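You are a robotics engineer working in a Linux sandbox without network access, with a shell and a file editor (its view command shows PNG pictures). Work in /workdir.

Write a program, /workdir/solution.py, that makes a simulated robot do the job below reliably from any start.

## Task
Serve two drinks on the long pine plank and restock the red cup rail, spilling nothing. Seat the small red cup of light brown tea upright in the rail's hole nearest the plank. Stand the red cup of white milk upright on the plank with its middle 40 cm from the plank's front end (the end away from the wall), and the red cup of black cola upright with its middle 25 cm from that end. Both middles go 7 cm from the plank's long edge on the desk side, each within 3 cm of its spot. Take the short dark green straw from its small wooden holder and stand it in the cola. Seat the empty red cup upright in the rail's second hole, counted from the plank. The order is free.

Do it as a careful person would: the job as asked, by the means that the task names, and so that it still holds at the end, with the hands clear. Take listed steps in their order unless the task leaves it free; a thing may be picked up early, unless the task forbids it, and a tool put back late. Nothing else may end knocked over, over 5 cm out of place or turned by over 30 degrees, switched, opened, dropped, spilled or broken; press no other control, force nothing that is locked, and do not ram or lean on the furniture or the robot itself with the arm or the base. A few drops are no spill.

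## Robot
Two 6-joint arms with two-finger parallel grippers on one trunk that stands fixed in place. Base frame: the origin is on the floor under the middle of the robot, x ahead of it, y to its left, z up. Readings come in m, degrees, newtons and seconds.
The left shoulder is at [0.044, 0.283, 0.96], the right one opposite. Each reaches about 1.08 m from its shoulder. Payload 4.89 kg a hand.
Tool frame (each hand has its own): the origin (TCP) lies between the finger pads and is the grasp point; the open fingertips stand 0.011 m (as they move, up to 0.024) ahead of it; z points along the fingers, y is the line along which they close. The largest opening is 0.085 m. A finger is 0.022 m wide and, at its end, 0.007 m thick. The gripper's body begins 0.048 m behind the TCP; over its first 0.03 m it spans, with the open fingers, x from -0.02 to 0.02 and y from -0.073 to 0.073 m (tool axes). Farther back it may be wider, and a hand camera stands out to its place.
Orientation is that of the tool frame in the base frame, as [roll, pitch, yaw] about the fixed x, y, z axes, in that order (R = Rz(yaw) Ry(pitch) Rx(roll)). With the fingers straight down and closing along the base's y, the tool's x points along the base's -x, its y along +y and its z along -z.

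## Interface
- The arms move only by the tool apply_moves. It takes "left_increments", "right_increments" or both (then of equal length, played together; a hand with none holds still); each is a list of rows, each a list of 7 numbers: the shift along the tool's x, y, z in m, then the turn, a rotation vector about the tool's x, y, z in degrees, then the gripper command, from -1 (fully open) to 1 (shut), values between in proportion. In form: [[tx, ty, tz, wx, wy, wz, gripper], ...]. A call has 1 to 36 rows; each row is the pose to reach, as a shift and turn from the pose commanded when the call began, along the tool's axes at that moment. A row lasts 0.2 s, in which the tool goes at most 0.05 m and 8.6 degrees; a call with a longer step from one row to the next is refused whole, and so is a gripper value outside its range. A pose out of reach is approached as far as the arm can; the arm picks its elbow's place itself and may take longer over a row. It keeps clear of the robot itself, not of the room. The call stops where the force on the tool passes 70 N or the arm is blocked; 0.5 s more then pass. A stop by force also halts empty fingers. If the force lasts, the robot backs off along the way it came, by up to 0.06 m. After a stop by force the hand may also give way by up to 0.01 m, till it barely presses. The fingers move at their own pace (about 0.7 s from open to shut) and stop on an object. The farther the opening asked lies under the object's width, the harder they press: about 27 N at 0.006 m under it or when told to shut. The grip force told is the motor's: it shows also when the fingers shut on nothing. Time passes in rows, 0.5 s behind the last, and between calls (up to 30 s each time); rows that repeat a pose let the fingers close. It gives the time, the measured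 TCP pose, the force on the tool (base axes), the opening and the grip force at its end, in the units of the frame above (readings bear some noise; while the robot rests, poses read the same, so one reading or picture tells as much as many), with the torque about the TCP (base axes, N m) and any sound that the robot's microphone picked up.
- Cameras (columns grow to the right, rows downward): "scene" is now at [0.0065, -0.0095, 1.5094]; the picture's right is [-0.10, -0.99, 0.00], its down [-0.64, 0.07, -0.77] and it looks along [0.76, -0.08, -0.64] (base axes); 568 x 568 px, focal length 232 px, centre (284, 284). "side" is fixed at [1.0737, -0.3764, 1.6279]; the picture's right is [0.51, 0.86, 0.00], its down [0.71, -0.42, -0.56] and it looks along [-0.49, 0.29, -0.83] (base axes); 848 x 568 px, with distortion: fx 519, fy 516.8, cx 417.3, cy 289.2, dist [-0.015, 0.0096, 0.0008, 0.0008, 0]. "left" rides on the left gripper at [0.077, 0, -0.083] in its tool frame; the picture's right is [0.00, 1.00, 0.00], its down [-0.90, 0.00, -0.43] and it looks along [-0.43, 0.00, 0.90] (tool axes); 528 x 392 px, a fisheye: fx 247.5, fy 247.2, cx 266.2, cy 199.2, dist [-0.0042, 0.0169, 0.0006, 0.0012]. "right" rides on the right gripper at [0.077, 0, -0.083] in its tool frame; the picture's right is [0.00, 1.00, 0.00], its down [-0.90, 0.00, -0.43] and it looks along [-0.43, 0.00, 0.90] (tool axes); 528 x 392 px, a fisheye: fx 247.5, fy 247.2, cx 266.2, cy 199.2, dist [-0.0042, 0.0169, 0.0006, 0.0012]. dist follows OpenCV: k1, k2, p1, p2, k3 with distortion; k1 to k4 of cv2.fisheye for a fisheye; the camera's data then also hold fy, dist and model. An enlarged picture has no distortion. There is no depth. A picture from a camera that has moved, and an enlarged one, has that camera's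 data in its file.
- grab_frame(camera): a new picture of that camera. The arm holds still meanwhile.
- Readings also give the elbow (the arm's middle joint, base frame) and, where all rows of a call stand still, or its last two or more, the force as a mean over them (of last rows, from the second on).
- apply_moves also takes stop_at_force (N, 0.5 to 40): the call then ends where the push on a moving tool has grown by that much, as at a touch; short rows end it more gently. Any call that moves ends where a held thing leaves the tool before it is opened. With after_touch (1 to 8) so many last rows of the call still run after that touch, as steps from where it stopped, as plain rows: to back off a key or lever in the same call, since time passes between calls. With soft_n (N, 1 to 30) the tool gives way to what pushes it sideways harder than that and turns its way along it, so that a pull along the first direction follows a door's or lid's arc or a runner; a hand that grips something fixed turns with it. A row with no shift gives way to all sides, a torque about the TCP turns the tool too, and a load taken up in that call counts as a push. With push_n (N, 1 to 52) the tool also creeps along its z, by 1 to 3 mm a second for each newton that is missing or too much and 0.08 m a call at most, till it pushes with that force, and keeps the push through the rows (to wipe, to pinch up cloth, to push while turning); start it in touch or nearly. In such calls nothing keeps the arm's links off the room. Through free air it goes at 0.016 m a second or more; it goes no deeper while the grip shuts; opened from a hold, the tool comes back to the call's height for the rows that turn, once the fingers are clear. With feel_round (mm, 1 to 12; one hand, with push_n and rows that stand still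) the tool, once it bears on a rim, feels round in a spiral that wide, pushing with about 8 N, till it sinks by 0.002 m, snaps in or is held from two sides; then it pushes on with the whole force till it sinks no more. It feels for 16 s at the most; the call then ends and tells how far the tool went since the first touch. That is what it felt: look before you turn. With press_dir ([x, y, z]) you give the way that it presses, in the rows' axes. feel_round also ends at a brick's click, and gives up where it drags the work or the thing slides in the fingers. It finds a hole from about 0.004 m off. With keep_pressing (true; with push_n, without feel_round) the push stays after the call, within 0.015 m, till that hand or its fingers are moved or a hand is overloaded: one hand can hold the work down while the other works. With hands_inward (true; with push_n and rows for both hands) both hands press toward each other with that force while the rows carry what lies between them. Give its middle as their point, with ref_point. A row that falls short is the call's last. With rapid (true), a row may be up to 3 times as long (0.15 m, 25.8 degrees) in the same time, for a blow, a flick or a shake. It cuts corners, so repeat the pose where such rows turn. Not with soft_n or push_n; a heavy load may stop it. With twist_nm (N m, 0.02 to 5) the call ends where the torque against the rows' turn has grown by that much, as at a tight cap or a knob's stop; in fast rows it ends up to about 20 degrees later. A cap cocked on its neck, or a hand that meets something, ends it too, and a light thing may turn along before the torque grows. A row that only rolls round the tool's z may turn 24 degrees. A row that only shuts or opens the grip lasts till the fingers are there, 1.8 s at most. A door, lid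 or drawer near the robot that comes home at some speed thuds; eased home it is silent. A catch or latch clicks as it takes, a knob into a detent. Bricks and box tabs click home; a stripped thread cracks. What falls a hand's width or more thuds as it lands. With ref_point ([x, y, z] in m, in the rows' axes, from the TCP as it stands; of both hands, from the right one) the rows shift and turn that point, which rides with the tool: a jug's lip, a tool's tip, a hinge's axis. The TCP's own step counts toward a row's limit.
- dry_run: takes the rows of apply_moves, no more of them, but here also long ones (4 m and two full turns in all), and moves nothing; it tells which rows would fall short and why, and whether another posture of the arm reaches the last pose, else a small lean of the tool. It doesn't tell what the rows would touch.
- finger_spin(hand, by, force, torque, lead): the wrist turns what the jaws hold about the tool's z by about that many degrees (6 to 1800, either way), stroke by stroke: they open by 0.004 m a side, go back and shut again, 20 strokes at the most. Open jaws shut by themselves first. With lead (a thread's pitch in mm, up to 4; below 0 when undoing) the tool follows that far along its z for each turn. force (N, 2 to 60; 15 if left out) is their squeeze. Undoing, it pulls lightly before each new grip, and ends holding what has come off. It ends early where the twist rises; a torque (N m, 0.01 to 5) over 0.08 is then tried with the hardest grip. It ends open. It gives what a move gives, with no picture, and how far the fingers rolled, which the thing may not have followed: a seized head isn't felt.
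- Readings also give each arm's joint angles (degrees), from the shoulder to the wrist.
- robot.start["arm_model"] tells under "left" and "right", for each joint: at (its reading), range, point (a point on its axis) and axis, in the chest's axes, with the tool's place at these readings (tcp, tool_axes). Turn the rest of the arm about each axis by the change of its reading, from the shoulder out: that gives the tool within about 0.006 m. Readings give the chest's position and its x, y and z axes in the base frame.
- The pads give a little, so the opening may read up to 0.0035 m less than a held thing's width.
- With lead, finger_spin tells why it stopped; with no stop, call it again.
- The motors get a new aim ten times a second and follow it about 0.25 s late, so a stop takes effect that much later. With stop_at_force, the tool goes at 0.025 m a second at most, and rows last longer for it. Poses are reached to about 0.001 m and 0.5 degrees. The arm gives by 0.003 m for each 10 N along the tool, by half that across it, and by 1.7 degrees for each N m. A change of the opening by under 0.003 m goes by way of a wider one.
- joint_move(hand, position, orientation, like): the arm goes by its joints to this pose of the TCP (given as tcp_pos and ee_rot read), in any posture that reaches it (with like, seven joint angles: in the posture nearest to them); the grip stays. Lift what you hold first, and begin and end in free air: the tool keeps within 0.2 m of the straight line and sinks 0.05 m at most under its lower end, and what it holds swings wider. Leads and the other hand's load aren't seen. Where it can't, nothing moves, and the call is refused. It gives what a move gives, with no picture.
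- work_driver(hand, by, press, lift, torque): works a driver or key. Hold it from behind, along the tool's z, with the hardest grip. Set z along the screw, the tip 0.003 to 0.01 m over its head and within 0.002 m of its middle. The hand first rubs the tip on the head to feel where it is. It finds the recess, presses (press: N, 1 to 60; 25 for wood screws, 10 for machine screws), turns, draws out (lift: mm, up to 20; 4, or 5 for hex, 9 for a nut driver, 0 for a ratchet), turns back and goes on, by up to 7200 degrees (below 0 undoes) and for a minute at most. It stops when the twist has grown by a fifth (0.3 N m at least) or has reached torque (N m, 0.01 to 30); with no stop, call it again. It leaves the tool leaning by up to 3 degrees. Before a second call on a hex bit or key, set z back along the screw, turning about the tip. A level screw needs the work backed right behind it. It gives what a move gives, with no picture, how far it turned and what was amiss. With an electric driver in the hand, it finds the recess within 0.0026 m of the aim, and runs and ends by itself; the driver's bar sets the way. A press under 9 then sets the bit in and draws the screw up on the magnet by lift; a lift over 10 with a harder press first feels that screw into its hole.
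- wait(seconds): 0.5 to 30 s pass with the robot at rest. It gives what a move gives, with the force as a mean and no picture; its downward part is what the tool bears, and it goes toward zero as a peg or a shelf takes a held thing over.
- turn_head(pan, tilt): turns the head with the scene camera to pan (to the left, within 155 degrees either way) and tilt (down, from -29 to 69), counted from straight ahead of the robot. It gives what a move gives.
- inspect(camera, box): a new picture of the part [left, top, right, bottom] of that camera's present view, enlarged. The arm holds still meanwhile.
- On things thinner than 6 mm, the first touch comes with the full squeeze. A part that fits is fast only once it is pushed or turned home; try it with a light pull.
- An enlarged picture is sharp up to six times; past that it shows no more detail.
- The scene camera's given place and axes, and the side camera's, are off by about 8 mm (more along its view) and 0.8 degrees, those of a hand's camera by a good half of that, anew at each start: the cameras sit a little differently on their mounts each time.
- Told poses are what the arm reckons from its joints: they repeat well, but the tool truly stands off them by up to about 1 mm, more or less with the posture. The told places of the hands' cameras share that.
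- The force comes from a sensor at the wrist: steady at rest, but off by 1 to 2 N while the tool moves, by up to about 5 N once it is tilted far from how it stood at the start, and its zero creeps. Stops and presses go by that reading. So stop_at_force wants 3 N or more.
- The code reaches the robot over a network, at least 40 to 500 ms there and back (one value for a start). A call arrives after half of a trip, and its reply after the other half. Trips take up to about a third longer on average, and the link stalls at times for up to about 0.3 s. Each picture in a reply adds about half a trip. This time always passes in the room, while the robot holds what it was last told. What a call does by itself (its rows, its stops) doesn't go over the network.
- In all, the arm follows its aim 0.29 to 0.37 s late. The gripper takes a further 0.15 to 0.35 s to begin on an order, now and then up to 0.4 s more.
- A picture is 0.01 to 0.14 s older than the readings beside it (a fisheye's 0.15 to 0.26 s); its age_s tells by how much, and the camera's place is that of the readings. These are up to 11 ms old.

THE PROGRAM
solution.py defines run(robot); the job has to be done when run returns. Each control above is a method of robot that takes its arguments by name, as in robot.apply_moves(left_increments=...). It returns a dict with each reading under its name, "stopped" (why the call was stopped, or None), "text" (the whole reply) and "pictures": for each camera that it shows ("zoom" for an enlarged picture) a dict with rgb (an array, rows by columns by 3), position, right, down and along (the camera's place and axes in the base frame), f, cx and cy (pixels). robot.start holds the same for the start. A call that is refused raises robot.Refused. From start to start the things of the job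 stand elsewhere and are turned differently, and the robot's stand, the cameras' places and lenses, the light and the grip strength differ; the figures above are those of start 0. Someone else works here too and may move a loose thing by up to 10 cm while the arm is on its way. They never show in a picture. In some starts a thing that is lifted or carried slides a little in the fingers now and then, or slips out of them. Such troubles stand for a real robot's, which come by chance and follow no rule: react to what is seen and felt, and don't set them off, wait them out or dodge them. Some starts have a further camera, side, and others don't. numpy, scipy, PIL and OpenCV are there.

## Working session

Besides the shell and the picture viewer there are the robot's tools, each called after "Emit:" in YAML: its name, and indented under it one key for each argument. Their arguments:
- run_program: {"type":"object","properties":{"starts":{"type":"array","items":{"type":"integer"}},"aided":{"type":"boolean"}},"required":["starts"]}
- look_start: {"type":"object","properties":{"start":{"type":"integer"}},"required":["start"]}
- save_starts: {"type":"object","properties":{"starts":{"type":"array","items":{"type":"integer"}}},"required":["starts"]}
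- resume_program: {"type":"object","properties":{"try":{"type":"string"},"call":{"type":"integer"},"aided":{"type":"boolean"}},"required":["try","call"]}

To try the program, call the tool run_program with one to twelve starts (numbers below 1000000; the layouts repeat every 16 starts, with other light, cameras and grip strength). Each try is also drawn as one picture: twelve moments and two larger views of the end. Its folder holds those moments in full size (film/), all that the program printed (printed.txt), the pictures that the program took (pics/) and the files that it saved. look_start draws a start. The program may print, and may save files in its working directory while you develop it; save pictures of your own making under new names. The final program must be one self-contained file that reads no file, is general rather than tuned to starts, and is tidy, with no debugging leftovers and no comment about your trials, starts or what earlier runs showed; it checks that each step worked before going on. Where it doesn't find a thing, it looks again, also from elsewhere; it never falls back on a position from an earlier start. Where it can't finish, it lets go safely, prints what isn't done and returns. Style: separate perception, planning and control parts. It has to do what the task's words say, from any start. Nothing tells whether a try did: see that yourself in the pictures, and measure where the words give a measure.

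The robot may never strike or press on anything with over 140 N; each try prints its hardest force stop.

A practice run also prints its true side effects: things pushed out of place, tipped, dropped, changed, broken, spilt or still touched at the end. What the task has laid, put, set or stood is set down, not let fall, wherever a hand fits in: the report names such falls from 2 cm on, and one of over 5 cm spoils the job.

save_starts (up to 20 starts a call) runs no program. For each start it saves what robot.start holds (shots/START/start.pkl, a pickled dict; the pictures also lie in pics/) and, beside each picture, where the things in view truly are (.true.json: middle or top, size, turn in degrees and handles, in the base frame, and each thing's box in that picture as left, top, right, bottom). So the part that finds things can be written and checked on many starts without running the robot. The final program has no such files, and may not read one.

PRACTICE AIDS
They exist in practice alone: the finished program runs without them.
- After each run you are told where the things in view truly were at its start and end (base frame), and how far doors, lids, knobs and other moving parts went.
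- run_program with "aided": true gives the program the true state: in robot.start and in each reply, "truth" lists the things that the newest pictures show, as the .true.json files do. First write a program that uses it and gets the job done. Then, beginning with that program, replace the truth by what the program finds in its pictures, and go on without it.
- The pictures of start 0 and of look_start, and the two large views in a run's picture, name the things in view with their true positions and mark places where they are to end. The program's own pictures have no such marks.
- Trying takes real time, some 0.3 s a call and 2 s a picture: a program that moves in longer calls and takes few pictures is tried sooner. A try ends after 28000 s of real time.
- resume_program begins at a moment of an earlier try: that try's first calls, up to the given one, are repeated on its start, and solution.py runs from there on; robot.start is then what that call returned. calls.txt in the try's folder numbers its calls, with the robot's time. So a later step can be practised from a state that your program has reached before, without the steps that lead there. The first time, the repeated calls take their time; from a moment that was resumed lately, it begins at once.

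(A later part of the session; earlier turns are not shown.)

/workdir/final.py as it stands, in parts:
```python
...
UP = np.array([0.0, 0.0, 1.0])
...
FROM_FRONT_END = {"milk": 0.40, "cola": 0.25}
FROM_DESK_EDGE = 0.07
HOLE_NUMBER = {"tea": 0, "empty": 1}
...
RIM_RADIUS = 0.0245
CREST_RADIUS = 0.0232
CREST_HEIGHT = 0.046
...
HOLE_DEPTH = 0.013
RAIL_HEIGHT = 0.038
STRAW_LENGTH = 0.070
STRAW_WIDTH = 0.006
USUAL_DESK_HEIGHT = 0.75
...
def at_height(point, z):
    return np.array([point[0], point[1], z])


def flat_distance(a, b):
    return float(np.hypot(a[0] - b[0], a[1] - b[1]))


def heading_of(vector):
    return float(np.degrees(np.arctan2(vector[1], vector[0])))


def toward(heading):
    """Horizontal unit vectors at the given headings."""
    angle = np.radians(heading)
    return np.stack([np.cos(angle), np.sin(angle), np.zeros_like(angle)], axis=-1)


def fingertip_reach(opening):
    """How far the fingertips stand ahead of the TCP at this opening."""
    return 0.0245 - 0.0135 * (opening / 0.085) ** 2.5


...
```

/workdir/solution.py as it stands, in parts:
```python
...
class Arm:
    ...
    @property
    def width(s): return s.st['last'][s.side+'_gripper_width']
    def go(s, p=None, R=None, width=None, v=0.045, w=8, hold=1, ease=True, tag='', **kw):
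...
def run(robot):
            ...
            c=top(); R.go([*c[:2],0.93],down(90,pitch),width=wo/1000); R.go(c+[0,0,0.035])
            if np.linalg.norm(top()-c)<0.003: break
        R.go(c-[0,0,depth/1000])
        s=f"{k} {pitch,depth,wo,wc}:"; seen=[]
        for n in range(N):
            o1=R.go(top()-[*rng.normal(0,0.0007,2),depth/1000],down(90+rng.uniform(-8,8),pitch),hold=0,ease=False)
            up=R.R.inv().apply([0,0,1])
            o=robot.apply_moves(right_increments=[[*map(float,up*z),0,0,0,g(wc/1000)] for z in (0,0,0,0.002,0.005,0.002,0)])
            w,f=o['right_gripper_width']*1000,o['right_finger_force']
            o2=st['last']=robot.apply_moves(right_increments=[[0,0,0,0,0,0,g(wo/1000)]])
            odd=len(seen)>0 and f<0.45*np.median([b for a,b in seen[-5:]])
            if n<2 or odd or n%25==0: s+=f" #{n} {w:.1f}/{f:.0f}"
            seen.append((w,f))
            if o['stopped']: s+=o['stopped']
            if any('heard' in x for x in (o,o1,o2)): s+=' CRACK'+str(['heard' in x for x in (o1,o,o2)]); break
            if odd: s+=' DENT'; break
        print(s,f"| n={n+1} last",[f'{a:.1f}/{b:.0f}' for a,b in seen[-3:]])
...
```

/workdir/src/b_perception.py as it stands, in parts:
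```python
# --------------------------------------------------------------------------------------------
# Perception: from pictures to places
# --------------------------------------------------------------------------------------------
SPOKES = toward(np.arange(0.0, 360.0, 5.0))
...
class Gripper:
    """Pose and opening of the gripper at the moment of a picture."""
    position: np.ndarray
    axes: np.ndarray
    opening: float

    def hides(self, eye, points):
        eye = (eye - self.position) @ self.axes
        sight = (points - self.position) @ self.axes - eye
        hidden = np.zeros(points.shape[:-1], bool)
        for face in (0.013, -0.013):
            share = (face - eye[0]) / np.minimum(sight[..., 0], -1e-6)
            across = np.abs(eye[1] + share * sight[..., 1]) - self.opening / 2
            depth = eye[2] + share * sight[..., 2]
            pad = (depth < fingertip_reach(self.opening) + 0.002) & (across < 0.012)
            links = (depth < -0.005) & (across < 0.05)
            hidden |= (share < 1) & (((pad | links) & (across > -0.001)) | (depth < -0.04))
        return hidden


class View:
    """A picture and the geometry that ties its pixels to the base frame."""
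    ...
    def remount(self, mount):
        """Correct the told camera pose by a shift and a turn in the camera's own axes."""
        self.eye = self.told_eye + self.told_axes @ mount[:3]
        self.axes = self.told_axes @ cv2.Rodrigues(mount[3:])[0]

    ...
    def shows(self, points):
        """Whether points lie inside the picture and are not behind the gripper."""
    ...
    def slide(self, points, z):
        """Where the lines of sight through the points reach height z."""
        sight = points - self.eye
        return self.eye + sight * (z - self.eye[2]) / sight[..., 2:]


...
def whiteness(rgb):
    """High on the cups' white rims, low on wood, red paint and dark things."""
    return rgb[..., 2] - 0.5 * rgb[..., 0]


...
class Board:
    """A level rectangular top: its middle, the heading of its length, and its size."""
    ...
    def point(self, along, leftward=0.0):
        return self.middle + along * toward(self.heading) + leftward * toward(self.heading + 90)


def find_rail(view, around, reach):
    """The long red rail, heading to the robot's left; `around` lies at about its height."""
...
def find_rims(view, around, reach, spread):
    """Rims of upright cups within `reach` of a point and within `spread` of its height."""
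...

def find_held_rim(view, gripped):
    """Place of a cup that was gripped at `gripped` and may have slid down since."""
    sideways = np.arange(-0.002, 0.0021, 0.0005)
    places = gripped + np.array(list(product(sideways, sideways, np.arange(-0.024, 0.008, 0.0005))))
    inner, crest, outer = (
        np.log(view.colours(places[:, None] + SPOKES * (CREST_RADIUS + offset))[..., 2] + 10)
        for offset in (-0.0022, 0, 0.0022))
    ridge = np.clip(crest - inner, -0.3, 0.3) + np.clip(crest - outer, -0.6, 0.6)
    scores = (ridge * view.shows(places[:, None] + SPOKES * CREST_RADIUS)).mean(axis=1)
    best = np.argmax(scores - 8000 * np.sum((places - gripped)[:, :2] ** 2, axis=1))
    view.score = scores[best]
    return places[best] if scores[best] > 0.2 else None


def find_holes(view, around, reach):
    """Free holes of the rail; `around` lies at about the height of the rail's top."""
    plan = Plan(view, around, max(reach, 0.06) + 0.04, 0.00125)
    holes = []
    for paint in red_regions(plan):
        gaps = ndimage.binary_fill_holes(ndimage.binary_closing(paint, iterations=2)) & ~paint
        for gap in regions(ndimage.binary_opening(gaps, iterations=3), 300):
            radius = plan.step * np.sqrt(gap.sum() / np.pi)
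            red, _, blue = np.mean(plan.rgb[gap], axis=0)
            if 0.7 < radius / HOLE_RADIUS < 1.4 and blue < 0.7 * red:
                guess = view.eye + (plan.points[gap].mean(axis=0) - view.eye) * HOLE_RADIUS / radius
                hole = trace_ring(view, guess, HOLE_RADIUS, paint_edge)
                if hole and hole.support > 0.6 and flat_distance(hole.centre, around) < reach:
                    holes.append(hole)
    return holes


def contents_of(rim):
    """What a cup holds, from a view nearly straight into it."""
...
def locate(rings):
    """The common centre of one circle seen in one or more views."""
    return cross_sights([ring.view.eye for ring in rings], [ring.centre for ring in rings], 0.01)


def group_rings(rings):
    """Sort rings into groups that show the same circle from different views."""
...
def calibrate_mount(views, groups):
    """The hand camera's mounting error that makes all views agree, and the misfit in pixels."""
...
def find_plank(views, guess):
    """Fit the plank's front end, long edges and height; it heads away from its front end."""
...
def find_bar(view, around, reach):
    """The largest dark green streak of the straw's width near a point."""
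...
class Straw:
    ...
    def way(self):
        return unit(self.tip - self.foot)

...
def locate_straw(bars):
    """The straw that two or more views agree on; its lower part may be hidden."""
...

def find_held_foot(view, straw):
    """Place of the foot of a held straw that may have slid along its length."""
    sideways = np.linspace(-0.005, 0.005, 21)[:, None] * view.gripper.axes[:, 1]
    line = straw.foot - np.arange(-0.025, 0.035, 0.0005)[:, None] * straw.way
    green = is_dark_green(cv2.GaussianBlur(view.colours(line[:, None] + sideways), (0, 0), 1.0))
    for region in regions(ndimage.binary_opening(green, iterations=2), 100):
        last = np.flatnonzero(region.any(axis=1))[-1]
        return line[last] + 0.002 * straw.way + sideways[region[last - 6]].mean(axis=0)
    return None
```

```bash
cd /workdir && python3 - <<'E'
s=open('src/b_perception.py').read()
a=s.index('def find_held_rim'); b=s.index('def find_holes')
s=s[:a]+'''def find_held_rim(view):
    """Place of the cup between the fingers, which may have slid down in them."""
    sideways = np.linspace(-0.0015, 0.0015, 5)
    shifts = np.array(list(product(sideways, sideways, np.arange(-0.024, 0.012, 0.0005))))
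    places = view.gripper.position + shifts

    def brightness(radius):
        colours = view.colours(places[:, None] + SPOKES * radius)
        return np.log(np.maximum(whiteness(colours), 0) + 15)

    inner, crest, outer = (brightness(CREST_RADIUS + offset) for offset in (-0.0022, 0, 0.0022))
    ridge = np.clip(crest - inner, -0.3, 0.3) + np.clip(crest - outer, -0.6, 0.6)
    scores = np.mean(ridge * view.shows(places[:, None] + SPOKES * CREST_RADIUS), axis=1)
    best = np.argmax(scores - 10000 * np.sum(shifts[:, :2] ** 2, axis=1))
    return places[best] if scores[best] > 0.24 else None


'''+s[b:]
a=s.index('def find_held_foot')
s=s[:a]+'''def straw_shows_in(view, cup):
    """Whether the straw is seen crossing the cup's mouth."""
    bar = find_bar(view, cup, 0.06)
    if bar is None:
        return False
    nearest_end = min(flat_distance(end, cup) for end in bar.ends)
    nearest = min(flat_distance(point, cup) for point in np.linspace(*bar.ends, 30))
    return nearest_end < RIM_RADIUS and nearest < 0.8 * RIM_RADIUS


'''+s[a:]
open('src/b_perception.py','w').write(s)
E
cat > src/c_planning.py <<'E'
# --------------------------------------------------------------------------------------------
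# Planning: from places to poses
# --------------------------------------------------------------------------------------------

FINGERS_DOWN = Rotation.from_euler("y", 180, degrees=True)
CAMERA_PLACE = np.array([0.077, 0.0, -0.083])
GAZE_LEAN = 12.0    # the gaze passes between the fingers, this far off the tool's axis
GAZE = Rotation.from_euler("y", -GAZE_LEAN, degrees=True).apply(UP)
ARM_ROOT = np.array([0.06, -0.42, 0.96])

# Views of the rail: the aim's place along and behind the rail, then distance, yaw and lean.
SURVEY = [(-0.06, 0.08, 0.36, 0, -8), (-0.02, 0.0, 0.26, 0, 15), (0.0, 0.0, 0.28, -70, -5),
          (0.0, 0.03, 0.26, 0, -32), (0.0, 0.0, 0.28, 85, -5),
          (-0.26, 0.02, 0.24, 0, -12), (-0.26, 0.12, 0.30, 0, -25)]


@dataclass(frozen=True)
class Pose:
    """The TCP's place, with the fingers down, turned by yaw and leaning away from the camera."""
    position: np.ndarray
    yaw: float = 0.0
    lean: float = 0.0
    roll: float = 0.0

    @classmethod
    def from_reading(cls, position, angles):
        turn = Rotation.from_euler("xyz", angles, degrees=True) * FINGERS_DOWN.inv()
        yaw, pitch, roll = turn.as_euler("ZYX", degrees=True)
        return cls(np.array(position, float), yaw, -pitch, roll)

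    @classmethod
    def bringing(cls, tool_point, target, yaw, lean):
        """The pose that brings a point of the tool frame to the target."""
        return cls(target - cls(target, yaw, lean).rotation.apply(tool_point), yaw, lean)

    @property
    def angles(self):
        return np.array([self.yaw, self.lean, self.roll])

    @property
    def rotation(self):
        return Rotation.from_euler("ZYX", self.angles * [1, -1, 1], degrees=True) * FINGERS_DOWN

    def to_tool(self, points):
        return self.rotation.inv().apply(points - self.position)

    def to_base(self, points):
        return self.position + self.rotation.apply(points)

    def shifted(self, shift):
        return replace(self, position=self.position + shift)

    def at_least(self, z):
        return self.shifted(max(z - self.position[2], 0) * UP)

    def blend(self, other, share):
        return Pose(self.position + share * (other.position - self.position),
                    *(self.angles + share * (other.angles - self.angles)))


REST = {"left": Pose(np.array([0.42, 0.52, 1.15])), "right": Pose(np.array([0.42, -0.52, 1.15]))}


def wrist_yaw(heading):
    """The yaw for this heading within the turn that the wrist can make."""
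    return (heading + 150) % 360 - 150


def viewpoint(target, distance, yaw, lean):
    return Pose.bringing(CAMERA_PLACE + distance * GAZE, target, yaw, lean)


def viewpoints(target, distance, yaw, lean):
    """The wanted viewpoint, then others that stand higher or ask for less reach."""
    outward = heading_of(target - ARM_ROOT)
    for share, extra_lean in ((0, 0), (0.5, 0), (0.5, 10), (1, 0), (1, 15), (1, 30)):
        for extra_distance in (0, 0.06):
            yield viewpoint(target, distance + extra_distance, yaw + share * (outward - yaw),
                            min(lean + extra_lean, 35))


def overhead_viewpoints(target, yaw):
    return viewpoints(target, 0.22, yaw, -GAZE_LEAN)


def survey_viewpoints(rail, attempt):
    for along, behind, distance, yaw, lean in SURVEY:
        yield viewpoints(rail.point(along, -behind), distance + 0.03 * attempt,
                         rail.heading - 90 + yaw + 15 * attempt, lean)


def guess_plank(rail):
    """A first guess at the plank, which runs to the wall from the rail's right end."""
    return Board(rail.point(-rail.length / 2 - 0.07, -0.23) + 0.02 * UP, rail.heading - 90,
                 0.6, 0.14)


def holes_in_order(rail, free_holes, cups):
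    """Tops of the rail's holes, counted from the plank, up to the first gap in the row."""
    seats = [cup + (HOLE_DEPTH - CREST_HEIGHT) * UP for cup in cups]
    seats = [seat for seat in seats if abs(seat[2] - rail.middle[2]) < 0.006
             and abs((seat - rail.middle) @ toward(rail.heading + 90)) < rail.width / 2]
    last, widest_gap, holes = rail.point(-rail.length / 2), 0.09, []
    for hole in sorted(free_holes + seats, key=lambda hole: hole @ toward(rail.heading)):
        if flat_distance(hole, last) > widest_gap:
            break
        holes.append(at_height(hole, rail.middle[2]))
        last, widest_gap = hole, 0.13
    return holes


def hand_outline(opening):
    """Points on the fingers, the gripper's body, the wrist and the camera, in the tool frame."""
    half = opening / 2
    profile = [(half, fingertip_reach(opening)), (half + 0.007, fingertip_reach(opening)),
               (half + 0.010, -0.005), (half + 0.025, -0.025), (half + 0.032, -0.048),
               (half, -0.048), (0.0, -0.048), (0.073, -0.075)]
    fingers = [(x, side * y, z) for y, z in profile for side in (-1, 1) for x in (-0.011, 0.011)]
    camera = CAMERA_PLACE + list(product((-0.02, 0.02), (-0.02, 0.02), (-0.04, 0.01)))
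    return np.vstack([fingers, camera, 0.045 * SPOKES[::9] - 0.09 * UP])


@dataclass
class Bench:
    """What is known of the things on the desk."""
    rail: Board
    plank: Board
    holes: list
    cups: dict
    straw: Straw = None
    holder: np.ndarray = None

    @property
    def desk_height(self):
        return self.rail.middle[2] - RAIL_HEIGHT

    @property
    def travel_height(self):
        """A TCP height at which the empty hand passes over everything."""
        return self.plank.middle[2] + STRAW_LENGTH + 0.05

    def spot(self, name):
        """Where the bottom of this cup belongs."""
        if name in HOLE_NUMBER:
            return self.holes[HOLE_NUMBER[name]] - HOLE_DEPTH * UP
        return self.plank.point(FROM_FRONT_END[name] - self.plank.length / 2,
                                self.plank.width / 2 - FROM_DESK_EDGE)

    def is_served(self, name):
        if name not in self.cups:
            return False
        bottom, spot = self.cups[name] - CREST_HEIGHT * UP, self.spot(name)
        return flat_distance(bottom, spot) < 0.015 and abs(bottom[2] - spot[2]) < 0.006

    def is_spot_free(self, name):
        return all(flat_distance(cup, self.spot(name)) > 2 * RIM_RADIUS + 0.01
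                   for other, cup in self.cups.items() if other != name)

    def obstacles(self, points, ignored):
        """Each obstacle's level distances from the points, with the height of its top."""
        yield np.full(len(points), -1.0), self.desk_height
        for board in (self.rail, self.plank):
            local = (points - board.middle) @ toward(board.heading + np.array([0, 90])).T
            beyond = np.abs(local) - [board.length / 2, board.width / 2]
            yield beyond.max(axis=1), board.middle[2]
        posts = [(cup, RIM_RADIUS) for name, cup in self.cups.items() if name != ignored]
        if self.holder is not None:
            posts.append((self.holder, 0.038))
        if self.straw is not None and ignored != "straw":
            posts.append((self.straw.tip, STRAW_WIDTH))
        for top, radius in posts:
            yield np.linalg.norm((points - top)[:, :2], axis=1) - radius, top[2]

    def clearance(self, pose, opening, ignored=None):
        points = pose.to_base(hand_outline(opening))
        return min(np.maximum(beside, points[:, 2] - top).min()
                   for beside, top in self.obstacles(points, ignored))

    def highest_between(self, start, end, ignored):
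        """Height of the highest thing that a load passes over on its way."""
        return max(top for beside, top in self.obstacles(np.linspace(start, end, 60), ignored)
                   if beside.min() < 0.05)

    def roomiest(self, poses, opening, ignored):
        """The poses where the hand fits: those with ample room first, in their given order."""
        rooms = [min(self.clearance(pose, opening, ignored), 0.008) for pose in poses]
        return [poses[index] for index in np.argsort(np.negative(rooms), kind="stable")
                if rooms[index] > 0.001]

    def search_spots(self, near):
        """Places to look at that cover the work area, the nearest first."""
        spots = [self.rail.point(along, -behind)
                 for along in (-0.26, -0.04, 0.18, 0.34) for behind in (0.08, 0.28)]
        return sorted(spots, key=lambda spot: flat_distance(spot, near))


def cup_poses(bench, name, place, opening, leans):
    """Ways to hold a cup's rim at a place; fingers that close across the rail come first."""
    turns = sorted(range(-165, 61, 15), key=abs)
    poses = [Pose(place, bench.rail.heading + turn, lean) for lean in leans for turn in turns]
    return bench.roomiest(poses, opening, name)


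def straw_grips(bench, opening):
    """Ways to pinch the straw's upper end so that it can be turned upright afterwards."""
    straw = bench.straw
    outward = heading_of(straw.tip - ARM_ROOT)
    poses = [Pose.bringing(0.014 * UP, straw.tip - 0.010 * straw.way, outward + turn, lean)
             for lean in (20, 32) for turn in (0, -30, 30, -60, 60)]
    return bench.roomiest(poses, opening, "straw")


def straw_releases(bench, grip, foot_in_tool, opening):
    """Poses that stand the held straw's foot on the bottom of the cola's cup."""
    floor = bench.cups["cola"] + (0.005 - CREST_HEIGHT) * UP
    yaws = sorted(range(-135, 181, 15), key=lambda yaw: abs(yaw - grip.yaw))
    poses = [Pose.bringing(foot_in_tool, floor, yaw, grip.lean) for yaw in yaws]
    return bench.roomiest(poses, opening, "cola")


E
cat > src/d_control.py <<'E'
# --------------------------------------------------------------------------------------------
# Control: moving, gripping and checking
# --------------------------------------------------------------------------------------------

WIDEST = 0.085
CUP_OPENING = 0.072
CUP_GRIP = 0.043    # a few newtons on the rim; the thin cups crack under more
STRAW_OPENING = 0.024
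ROW_TIME = 0.2
ACCELERATION = 0.3  # low enough for the drinks to stay calm
ATTEMPTS = 5


class Setback(Exception):
    """A step did not work out; the scene has to be looked at anew."""


class Arm:
    """Smooth moves, touches and pictures with one arm."""

    def __init__(self, robot, side):
        self.robot, self.side = robot, side
        self.readings = robot.start
        self.pose = self.measured()
        self.asked_opening = WIDEST
        self.camera_place = self.pose.to_tool(robot.start["pictures"][side]["position"])
        self.mount = np.zeros(6)

    def reading(self, name):
        return self.readings[f"{self.side}_{name}"]

    def measured(self):
        return Pose.from_reading(self.reading("tcp_pos"), self.reading("ee_rot"))

    def is_holding(self):
        return (self.reading("finger_force") > 2
                and self.reading("gripper_width") > max(self.asked_opening, 0.002))

    def rows(self, goal, shares):
        rows = []
        for share in shares:
            pose = self.pose.blend(goal, share)
            turn = (self.pose.rotation.inv() * pose.rotation).as_rotvec(degrees=True)
            row = [*self.pose.to_tool(pose.position), *turn, 1 - 2 * self.asked_opening / WIDEST]
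            rows.append([float(value) for value in row])
        return {f"{self.side}_increments": rows}

    def play(self, goal, shares, **options):
        """Go toward the goal by the given shares of the way; tell why it stopped, if it did."""
        try:
            self.readings = self.robot.apply_moves(**self.rows(goal, shares), **options)
        except self.robot.Refused as refusal:
            raise Setback(f"a move was refused: {refusal}") from refusal
        reached = self.measured()
        if self.readings["stopped"] or np.linalg.norm(reached.position - goal.position) > 0.002:
            halfway = (self.pose.yaw + goal.yaw) / 2
            goal = replace(reached, yaw=halfway + (reached.yaw - halfway + 180) % 360 - 180)
        self.pose = goal
        return self.readings["stopped"]

    def can_reach(self, goal):
        reply = self.robot.dry_run(**self.rows(goal, np.linspace(0.2, 1, 5)))
        return "every row is in reach" in reply["text"]

    def first_in_reach(self, poses):
        for pose in poses:
            if self.can_reach(pose):
                return pose
        raise Setback("no clear pose is in reach")

    def move(self, goal):
        """Go in a straight line, easing in and out, and come to rest."""
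        step = 0.02 if self.is_holding() else 0.03
        for _ in range(3):
            distance = np.linalg.norm(goal.position - self.pose.position)
            turn = np.linalg.norm(goal.angles - self.pose.angles)
            if distance < 0.0003 and turn < 0.3:
                return
            easing = np.sqrt(6 * distance / ACCELERATION) / ROW_TIME
            count = int(np.ceil(max(distance / step, turn / 5.3, easing)))
            if count > 34:
                self.move(self.pose.blend(goal, 0.5))
                continue
            times = np.minimum(np.arange(1, count + 3) / count, 1)
            stopped = self.play(goal, times ** 2 * (3 - 2 * times))
            if stopped and not ("left the tool" in stopped and self.is_holding()):
                raise Setback(f"a move was stopped: {stopped}")
        if np.linalg.norm(goal.position - self.pose.position) > 0.004:
            raise Setback("the hand did not get where it was sent")

    def travel(self, goal, height):
        """Go up to a safe height, across, and down to the goal."""
        self.move(self.pose.at_least(height))
        self.move(goal.at_least(height))
        self.move(goal)

    def feel_down(self, depth, step):
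        """Sink by up to `depth`, a `step` each row; tell whether something was touched."""
        count = min(int(np.ceil(depth / step)), 36)
        goal = self.pose.shifted(-depth * UP)
        return bool(self.play(goal, np.arange(1, count + 1) / count, stop_at_force=3))

    def set_opening(self, opening):
        if opening != self.asked_opening:
            self.asked_opening = opening
            self.play(self.pose, [1, 1, 1])

    def look(self, enlarged=False):
        if enlarged:
            lens = self.robot.start["pictures"][self.side]
            corners = np.array([[-0.4, -0.65], [0.4, 0.15]]) * lens["f"] + [lens["cx"], lens["cy"]]
            reply = self.robot.inspect(camera=self.side, box=corners.astype(int).ravel().tolist())
        else:
            reply = self.robot.grab_frame(camera=self.side)
        pose = self.measured()
        picture = reply["pictures"]["zoom" if enlarged else self.side]
        gripper = Gripper(pose.position, pose.rotation.as_matrix(), self.reading("gripper_width"))
        view = View(dict(picture, position=pose.to_base(self.camera_place)), gripper)
        view.remount(self.mount)
        return view


class Lookout:
    """Takes the cameras to where they see, and keeps the knowledge of the bench up to date."""

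    def __init__(self, robot, arm):
        self.robot, self.arm = robot, arm
        self.bench = None

    def look_from(self, poses, enlarged=False):
        if self.bench is None:
            self.arm.move(self.arm.first_in_reach(poses))
        else:
            clear = (pose for pose in poses if self.bench.clearance(pose, WIDEST) > 0.02)
            self.arm.travel(self.arm.first_in_reach(clear), self.bench.travel_height)
        if self.arm.asked_opening < CUP_OPENING:
            self.arm.set_opening(CUP_OPENING)
        return self.arm.look(enlarged)

    def views_from(self, stations, enlarged=False):
        """One view from each station that the arm can get to."""
        for poses in stations:
            try:
                yield self.look_from(poses, enlarged)
            except Setback:
                continue

    def head_views(self):
        yield View(self.robot.grab_frame(camera="scene")["pictures"]["scene"])
        self.arm.move(REST[self.arm.side])
        for pan in (0, 35, -35):
            self.robot.turn_head(pan=pan, tilt=50)
            yield View(self.robot.grab_frame(camera="scene")["pictures"]["scene"])

    def survey(self):
        """Find the rail with the head, then measure the whole bench with the hand."""
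        ahead = np.array([0.7, 0.0, USUAL_DESK_HEIGHT + RAIL_HEIGHT])
        rails = filter(None, (find_rail(view, ahead, 0.7) for view in self.head_views()))
        for attempt, rail in enumerate(rails):
            try:
                self.measure_bench(rail, list(self.views_from(survey_viewpoints(rail, attempt))))
                return
            except Setback as setback:
                print(f"Looking again: {setback}.")
        raise Setback("the rail and the plank were not found")

    def measure_bench(self, rail, views):
        around = rail.point(-0.05, -0.12) + 0.04 * UP
        rims = group_rings([rim for view in views for rim in find_rims(view, around, 0.4, 0.06)])
        holes = group_rings([hole for view in views
                             for hole in find_holes(view, rail.middle, 0.26)])
        rims = [group for group in rims if len(group) > 1]
        holes = [group for group in holes if len(group) > 2]
        if not holes or len(rims) + len(holes) < 4:
            raise Setback("too few cups and holes were seen")
        self.arm.mount, misfit = calibrate_mount(views, rims + holes)
        holes, cups = list(map(locate, holes)), list(map(locate, rims))
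        rail = find_rail(views[0], at_height(rail.middle, np.median(holes, axis=0)[2]), 0.35)
        plank = rail and find_plank(views, guess_plank(rail))
        holes = plank and holes_in_order(rail, holes, cups)
        if misfit > 1 or not holes or len(holes) < len(HOLE_NUMBER):
            raise Setback("the views of the rail and the plank do not agree")
        self.bench = Bench(rail, plank, holes, {})
        for cup in cups:
            self.identify(cup)

    def identify(self, place, turn=0):
        """Look into the cup near a place and note it; give its contents and rim, if one is there."""
        stations = [overhead_viewpoints(place, self.bench.rail.heading + turn)]
        for view in self.views_from(stations, enlarged=True):
            for rim in find_rims(view, place, 0.03, 0.03):
                name = contents_of(rim)
                self.bench.cups[name] = rim.centre
                return name, rim
        return None, None

    def sight_cup(self, name):
        """Look down on a cup, and search for it if it is not where it was."""
        last = self.bench.cups.pop(name, None)
        if last is not None:
            for turn in (0, -60):
                found, rim = self.identify(last, turn)
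                if found == name:
                    return rim
                if found is None:
                    break
        spots = self.bench.search_spots(self.bench.rail.middle if last is None else last)
        for spot in spots if last is None else [last, *spots]:
            station = viewpoints(spot, 0.3, self.bench.rail.heading - 45, -GAZE_LEAN)
            for view in self.views_from([station]):
                around = at_height(spot, self.bench.rail.middle[2] + 0.04)
                for seen in find_rims(view, around, 0.22, 0.05):
                    known = self.bench.cups.values()
                    if all(flat_distance(seen.centre, cup) > 0.02 for cup in known):
                        found, rim = self.identify(seen.centre)
                        if found == name:
                            return rim
        raise Setback(f"the {name} cup is not standing anywhere in view")

    def sight_spot(self, name):
        """Check that a cup's spot is free, and measure it anew if it is a hole."""
        spot = self.bench.spot(name)
        for turn in (0, -45, -90):
            view = self.look_from(overhead_viewpoints(spot + HOLE_DEPTH * UP,
                                                      self.bench.rail.heading + turn))
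            if find_rims(view, spot + CREST_HEIGHT * UP, 2 * RIM_RADIUS + 0.01, 0.015):
                raise Setback("another cup stands on the spot")
            if name not in HOLE_NUMBER:
                return
            for hole in find_holes(view, spot + HOLE_DEPTH * UP, 0.01):
                top = view.slide(hole.centre, self.bench.rail.middle[2])
                self.bench.holes[HOLE_NUMBER[name]] = top
                return
        raise Setback("the hole does not look free")

    def measure_straw(self, near):
        outward = heading_of(near - ARM_ROOT)
        stations = [viewpoints(near, 0.2, outward + turn, 20) for turn in (45, -45, 0)]
        bars = [find_bar(view, near, 0.09) for view in self.views_from(stations, enlarged=True)]
        bars = list(filter(None, bars))
        return locate_straw(bars) if len(bars) > 1 else None

    def sight_straw(self, near):
        """Search for the straw outward from a place, and measure how it stands or lies."""
        spots = [near, *self.bench.search_spots(near)]
        for turn, spot in product((0, -50), spots):
            station = viewpoints(spot, 0.33, heading_of(spot - ARM_ROOT) + turn, 20)
            for view in self.views_from([station], enlarged=True):
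                bar = find_bar(view, spot, 0.2)
                straw = bar and self.measure_straw(bar.ends.mean(axis=0))
                if straw:
                    self.bench.straw = straw
                    return straw
        raise Setback("the straw is nowhere in view")

    def straw_is_in_cola(self):
        cup = self.bench.cups["cola"]
        outward = heading_of(cup - ARM_ROOT)
        stations = [viewpoints(cup, 0.2, outward + turn, lean)
                    for turn, lean in ((0, 8), (70, 8), (0, -25))]
        return any(straw_shows_in(view, cup) for view in self.views_from(stations, enlarged=True))


class Job:
    """The steps of the job, each checked and tried again where it has not worked."""

    def __init__(self, robot):
        self.arm = Arm(robot, "right")
        self.idle_arm = Arm(robot, "left")
        self.lookout = Lookout(robot, self.arm)
        self.straw_last_seen = None
        self.undone = ["tea", "milk", "cola", "empty", "straw"]

    @property
    def bench(self):
        return self.lookout.bench

    def work(self):
        self.idle_arm.move(REST["left"])
        self.lookout.survey()
        self.straw_last_seen = self.bench.rail.point(self.bench.rail.length / 2, -0.1)
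        self.attempt(self.find_holder, attempts=1)
        steps = list(self.undone)
        for _ in range(3):
            for name in list(self.undone):
                if name == "straw":
                    done = "cola" not in self.undone and self.attempt(self.serve_straw)
                else:
                    done = self.bench.is_spot_free(name) and self.attempt(self.serve_cup, name)
                if done:
                    self.undone.remove(name)
            self.undone = [name for name in steps
                           if name in self.undone or not self.attempt(self.check, name, attempts=1)]
            if not self.undone:
                return

    def attempt(self, step, *arguments, attempts=ATTEMPTS):
        for _ in range(attempts):
            try:
                step(*arguments)
                return True
            except Setback as setback:
                print(f"Setback: {setback}.")
                self.let_go()
        return False

    def check(self, name):
        if name == "straw":
            if "cola" not in self.bench.cups or not self.lookout.straw_is_in_cola():
                raise Setback("the straw does not stand in the cola")
        else:
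            self.lookout.sight_cup(name)
            if not self.bench.is_served(name):
                raise Setback(f"the {name} cup is not on its spot")

    def let_go(self):
        """Put down whatever is still held, open the fingers a little and rise clear."""
        if self.arm.is_holding():
            while self.arm.pose.position[2] > self.bench.desk_height + 0.03:
                if self.arm.feel_down(0.04, 0.002):
                    break
        if self.arm.asked_opening < CUP_OPENING:
            self.arm.set_opening(min(self.arm.asked_opening + STRAW_OPENING, CUP_OPENING))
        self.arm.move(self.arm.pose.at_least(self.bench.travel_height))

    def withdraw(self):
        if self.bench is not None:
            self.let_go()
            self.arm.move(self.arm.pose.at_least(self.bench.travel_height + 0.1))

    def serve_cup(self, name):
        if not self.bench.is_served(name):
            self.lookout.sight_spot(name)
            origin = self.take_cup(name)
            try:
                self.put_cup(name, self.bench.spot(name))
            except Setback:
                if self.arm.is_holding():
                    self.put_cup(name, origin)
                raise
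        self.check(name)

    def take_cup(self, name):
        """Grip a cup across its rim; give the place where its bottom stood."""
        from_above = self.lookout.sight_cup(name)
        poses = cup_poses(self.bench, name, from_above.centre, CUP_OPENING, (0, 15, 28))
        grip = self.arm.first_in_reach(poses)
        self.arm.set_opening(CUP_OPENING)
        self.arm.travel(grip.shifted(0.04 * UP), self.bench.travel_height)
        from_near = find_rims(self.arm.look(), from_above.centre, 0.005, 0.01)
        if not from_near:
            raise Setback(f"the {name} cup is no longer under the hand")
        cup = self.bench.cups[name] = locate([from_above, from_near[0]])
        self.arm.move(replace(grip, position=cup))
        if find_held_rim(self.arm.look()) is None:
            raise Setback(f"the {name} cup is not between the fingers")
        for narrower in (0, 0.0031, 0.0062):
            self.arm.set_opening(CUP_GRIP - narrower)
            if self.arm.is_holding():
                return cup - CREST_HEIGHT * UP
        raise Setback(f"the fingers found no hold on the {name} cup")

    def held_cup_bottom(self, name):
        """The held cup's bottom, as an offset from the TCP."""
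        view = self.arm.look()
        cup = find_held_rim(view)
        if cup is None or not self.arm.is_holding():
            raise Setback(f"the {name} cup is no longer seen in the hand")
        self.bench.cups[name] = cup
        return (cup[2] - CREST_HEIGHT - view.gripper.position[2]) * UP

    def put_cup(self, name, spot):
        """Carry the held cup to a spot, lower it till it stands and let go."""
        arm, bench = self.arm, self.bench
        height = bench.highest_between(arm.pose.position, spot, name) + CREST_HEIGHT + 0.035
        arm.move(arm.pose.at_least(height))
        bottom = self.held_cup_bottom(name)
        release = arm.first_in_reach(
            cup_poses(bench, name, spot - bottom, CUP_OPENING, [arm.pose.lean]))
        arm.travel(release.shifted(0.04 * UP), height)
        bottom = self.held_cup_bottom(name)
        arm.move(replace(release, position=spot - bottom + (HOLE_DEPTH + 0.01) * UP))
        for _ in range(3):
            gap = arm.pose.position[2] + bottom[2] - spot[2]
            touched = arm.feel_down(max(gap, 0) + 0.005, 0.0012)
            bottom = self.held_cup_bottom(name)
            gap = arm.pose.position[2] + bottom[2] - spot[2]
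            if gap < (0.004 if touched else 0.001):
                break
        else:
            raise Setback(f"the {name} cup does not go down onto its spot")
        arm.set_opening(CUP_OPENING)
        bench.cups[name] = spot + CREST_HEIGHT * UP

    def find_holder(self):
        straw = self.lookout.sight_straw(self.straw_last_seen)
        self.straw_last_seen = self.bench.holder = straw.foot + 0.022 * straw.way

    def serve_straw(self):
        arm, bench = self.arm, self.bench
        self.lookout.sight_cup("cola")
        bench.cups["cola"] = at_height(bench.cups["cola"], bench.plank.middle[2] + CREST_HEIGHT)
        straw = self.lookout.sight_straw(self.straw_last_seen)
        grip = arm.first_in_reach(straw_grips(bench, STRAW_OPENING))
        arm.set_opening(STRAW_OPENING)
        arm.travel(grip, bench.travel_height)
        arm.set_opening(0.0)
        if not arm.is_holding():
            raise Setback("the fingers missed the straw")
        bench.straw = None
        tip, foot = grip.to_tool(np.array([straw.tip, straw.foot]))
        height = bench.cups["cola"][2] + grip.position[2] - straw.foot[2] + 0.03
        arm.move(grip.at_least(height))
        foot = self.held_straw_foot(tip, foot)
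        release = arm.first_in_reach(straw_releases(bench, grip, foot, STRAW_OPENING))
        arm.travel(release, height)
        arm.set_opening(STRAW_OPENING - 0.006)
        arm.move(arm.pose.at_least(bench.travel_height))
        self.check("straw")

    def held_straw_foot(self, tip, foot):
        expected = Straw(*self.arm.pose.to_base(np.array([tip, foot])))
        seen = find_held_foot(self.arm.look(), expected)
        if seen is None or not self.arm.is_holding():
            raise Setback("the straw is no longer seen in the hand")
        return self.arm.pose.to_tool(seen)


def run(robot):
    job = Job(robot)
    for stage in (job.work, job.withdraw):
        try:
            stage()
        except Setback as setback:
            print(f"Stopped: {setback}.")
    print(f"Not done: {', '.join(job.undone)}." if job.undone else "All done.")
E
cat > src/z_dev.py <<'E'


_run=run
def run(robot):
    import pickle,traceback,io,contextlib,inspect as ins
    log=[]; out=io.StringIO(); st={}
    def mm(v): return '('+' '.join(f'{x*1000:.1f}' for x in v)+')'
    def where(): return '>'.join([f.function for f in ins.stack(0)[2:] if f.function not in('run','work','attempt','play','w','<genexpr>','views_from','look_from','look','travel') and 'solution' in f.filename][::-1][-4:])
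    class P:
        start=robot.start; Refused=robot.Refused
        def __getattr__(s,n):
            def w(**k):
                o=getattr(robot,n)(**k); st['n']=st.get('n',0)+1
                if n=='apply_moves':
                    ex=[(a,o[a]) for a in o if not a.startswith(('left','right','chest','head')) and a not in('t','text','stopped','truth','pictures')]
                    print(f"#{st['n']} {o['t']:.0f}s {where()} {mm(o['right_tcp_pos'])} w{o['right_gripper_width']*1000:.1f} f{o['right_finger_force']} F{o['right_contact_force']}",('STOP '+o['stopped'][:70]) if o['stopped'] else '',('EXTRA '+str(ex)) if ex else '')
                elif n=='dry_run':
                    if 'every row' not in o['text']: print('  dry',where(),o['text'][:100].replace('\n',' '))
                elif 'pictures' in o: st['o']=o
                return o
            return w
    ol=Arm.look
    def look(s,enlarged=False):
        v=ol(s,enlarged); p=dict(list(st['o']['pictures'].values())[0]); p['rgb']=cv2.imencode('.png',p['rgb'])[1]; p['position']=v.told_eye
        print(f'  pic{len(log)}',where())
        log.append(dict(tag=where(),pic=p,tcp=v.gripper.position,rot=v.gripper.axes,width=v.gripper.opening,mount=s.mount,truth=st['o'].get('truth'))); return v
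    Arm.look=look
    G=globals()
    def spy(n,f):
        o=G[n]
        def w(*a,**k):
            r=o(*a,**k); print('   ',n,f(r,*a) if r is not None else 'NONE'); return r
        G[n]=w
    spy('find_held_rim',lambda r,v:mm(r-v.gripper.position)); spy('contents_of',lambda r,m:r+mm(m.centre))
    spy('calibrate_mount',lambda r,v,g:f'{mm(r[0])} {r[1]:.2f} {[len(x) for x in g]}'); spy('find_plank',lambda r,*a:f'{mm(r.middle)} {r.heading:.2f} {r.width:.4f}')
    spy('locate_straw',lambda r,b:f'{len(b)} {mm(r.tip)} {mm(r.foot)} tilt {r.tilt:.1f}'); spy('find_held_foot',lambda r,v,s:mm(r-s.foot)); spy('straw_shows_in',lambda r,*a:r); spy('find_bar',lambda r,*a:mm(r.ends.ravel()))
    with contextlib.redirect_stdout(out):
        try: _run(P())
        except Exception: print('CRASH',traceback.format_exc())
    open('trace.txt','w').write(out.getvalue()); pickle.dump(log,open('log.pkl','wb'))
    print('\n'.join(l[:150] for l in out.getvalue().splitlines() if not l.startswith(('#',' ')) or 'EXTRA' in l or 'left the tool' in l))
E
cat > build.sh <<'E'
cat src/a_head.py src/b_perception.py src/c_planning.py src/d_control.py > final.py
if [ "$1" = final ]; then cp final.py solution.py; else cat final.py src/z_dev.py $1 > solution.py; fi
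python3 -c "import solution"
E
sh build.sh; wc -l final.py
```

```text
1137 final.py
```

Emit:
run_program:
  starts: [0,9]
  aided: true

```text
start 0: the program ran to its end; ended at 350 s after 242 calls; force stops 0; side effects: none; picture: runs/011_start0/film.png
truly, at the start (base frame, m): blue-marked cup middle [0.601, -0.274, 0.832], turned -116.0 degrees; fourth cup rail hole top [0.567, -0.115, 0.775], turned -90.0 degrees; cup middle [0.569, -0.022, 0.799], turned 10.0 degrees; serving plank top [0.8, -0.23, 0.808], turned -90.0 degrees; cup middle [0.563, 0.066, 0.799], turned -40.0 degrees; short stirring straw middle [0.671, 0.175, 0.791], turned -50.0 degrees; cup middle [0.726, 0.007, 0.774], turned 129.0 degrees; third cup rail hole top [0.569, -0.022, 0.775], turned -90.0 degrees; straw holder middle [0.668, 0.179, 0.764], turned -50.0 degrees
truly, at the end (base frame, m): blue-marked cup middle [0.567, -0.115, 0.799], turned -116.0 degrees; fourth cup rail hole top [0.567, -0.115, 0.775], turned -90.0 degrees; cup middle [0.901, -0.231, 0.832], turned 10.0 degrees; serving plank top [0.8, -0.23, 0.808], turned -90.0 degrees; cup middle [0.753, -0.23, 0.832], turned -40.0 degrees; short stirring straw middle [0.75, -0.237, 0.843], turned -46.0 degrees; cup middle [0.569, -0.022, 0.799], turned 129.0 degrees; third cup rail hole top [0.569, -0.022, 0.775], turned -90.0 degrees; tripod head knob middle [1.073, -0.382, 0.803], turned to 0.0 degrees (shut 0.0, open 270.0); measuring spoon middle [1.144, -0.168, 0.859], turned 86.0 degrees; spoon rest middle [1.142, -0.221, 0.834], turned -106.0 degrees; tripod head middle [1.085, -0.424, 0.815], turned -94.0 degrees; tripod head plate middle [1.096, -0.445, 0.833], turned to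 0.0 degrees (shut 0.0, open 180.0)
truly, parts that move: tripod head plate turns from 0 (shut) to 180 (open) degrees: 0 at the start, 0 to 0 on the way, 0 at the end; tripod head knob turns from 0 (shut) to 270 (open) degrees: 0 at the start, 0 to 0 on the way, 0 at the end; hole punch lever turns from 0 (shut) to 20 (open) degrees: -0 at the start, -0 to -0 on the way, -0 at the end
#82 124s serve_cup>put_cup>feel_down (567.6 -115.2 821.6) w45.6 f10.0 F[0.0, -0.1, 0.1] STOP stopped in row 23 (right hand): the force on the tool cha
#108 165s serve_cup>put_cup>feel_down (901.5 -230.7 854.6) w45.0 f7.3 F[0.1, -0.6, -0.3] STOP stopped in row 20 (right hand): the force on the tool ch
#143 210s serve_cup>put_cup>feel_down (753.3 -230.4 855.7) w45.0 f6.6 F[0.3, -0.1, 0.0] STOP stopped in row 22 (right hand): the force on the tool cha
#174 256s serve_cup>put_cup>feel_down (569.0 -22.3 821.7) w45.3 f6.7 F[0.7, -0.2, 0.8] STOP stopped in row 23 (right hand): the force on the tool chan
All done.

start 9: the program ran to its end; ended at 333 s after 225 calls; force stops 0; side effects: none; picture: runs/011_start9/film.png
truly, at the start (base frame, m): blue-marked cup middle [0.537, -0.159, 0.832], turned -142.0 degrees; fourth cup rail hole top [0.467, -0.015, 0.775], turned -90.0 degrees; cup middle [0.469, 0.078, 0.799], turned 10.0 degrees; serving plank top [0.7, -0.13, 0.808], turned -90.0 degrees; cup middle [0.463, 0.166, 0.799], turned -40.0 degrees; short stirring straw middle [0.571, 0.275, 0.791], turned -50.0 degrees; cup middle [0.694, 0.112, 0.774], turned -129.0 degrees; third cup rail hole top [0.469, 0.078, 0.775], turned -90.0 degrees; straw holder middle [0.568, 0.279, 0.764], turned -50.0 degrees; usb connector middle [0.788, 0.303, 0.755],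 turned -74.0 degrees; barrel connector middle [0.792, 0.348, 0.755], turned -115.0 degrees
truly, at the end (base frame, m): blue-marked cup middle [0.468, -0.016, 0.799], turned -141.0 degrees; fourth cup rail hole top [0.467, -0.015, 0.775], turned -90.0 degrees; cup middle [0.801, -0.13, 0.832], turned 11.0 degrees; serving plank top [0.7, -0.13, 0.808], turned -90.0 degrees; cup middle [0.65, -0.131, 0.832], turned -39.0 degrees; short stirring straw middle [0.647, -0.138, 0.843], turned -40.0 degrees; cup middle [0.468, 0.078, 0.799], turned -129.0 degrees; third cup rail hole top [0.469, 0.078, 0.775], turned -90.0 degrees; tripod head knob middle [0.973, -0.282, 0.803], turned to 0.0 degrees (shut 0.0, open 270.0); measuring spoon middle [1.044, -0.069, 0.859], turned 86.0 degrees; spoon rest middle [1.042, -0.121, 0.834], turned -107.0 degrees; tripod head middle [0.985, -0.324, 0.815], turned -94.0 degrees; tripod head plate middle [0.996, -0.345, 0.833], turned to 0.0 degrees (shut 0.0, open 180.0)
truly, parts that move: tripod head knob turns from 0 (shut) to 270 (open) degrees: 0 at the start, 0 to 0 on the way, 0 at the end; tripod head plate turns from 0 (shut) to 180 (open) degrees: 0 at the start, 0 to 0 on the way, 0 at the end; hole punch lever turns from 0 (shut) to 20 (open) degrees: -0 at the start, -0 to -0 on the way, -0 at the end
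#81 121s serve_cup>put_cup>feel_down (468.3 -15.9 821.3) w45.6 f10.4 F[0.2, -0.2, 0.1] STOP stopped in row 21 (right hand): the force on the tool chan
#107 161s serve_cup>put_cup>feel_down (800.9 -129.9 854.6) w45.6 f6.7 F[0.2, -0.2, 0.4] STOP stopped in row 21 (right hand): the force on the tool cha
#133 199s serve_cup>put_cup>feel_down (650.6 -130.0 854.8) w45.2 f7.5 F[0.3, -0.1, 0.1] STOP stopped in row 21 (right hand): the force on the tool cha
#166 246s serve_cup>put_cup>feel_down (468.9 78.5 821.7) w45.6 f7.8 F[0.2, -0.8, 0.1] STOP stopped in row 21 (right hand): the force on the tool chang
All done.
```

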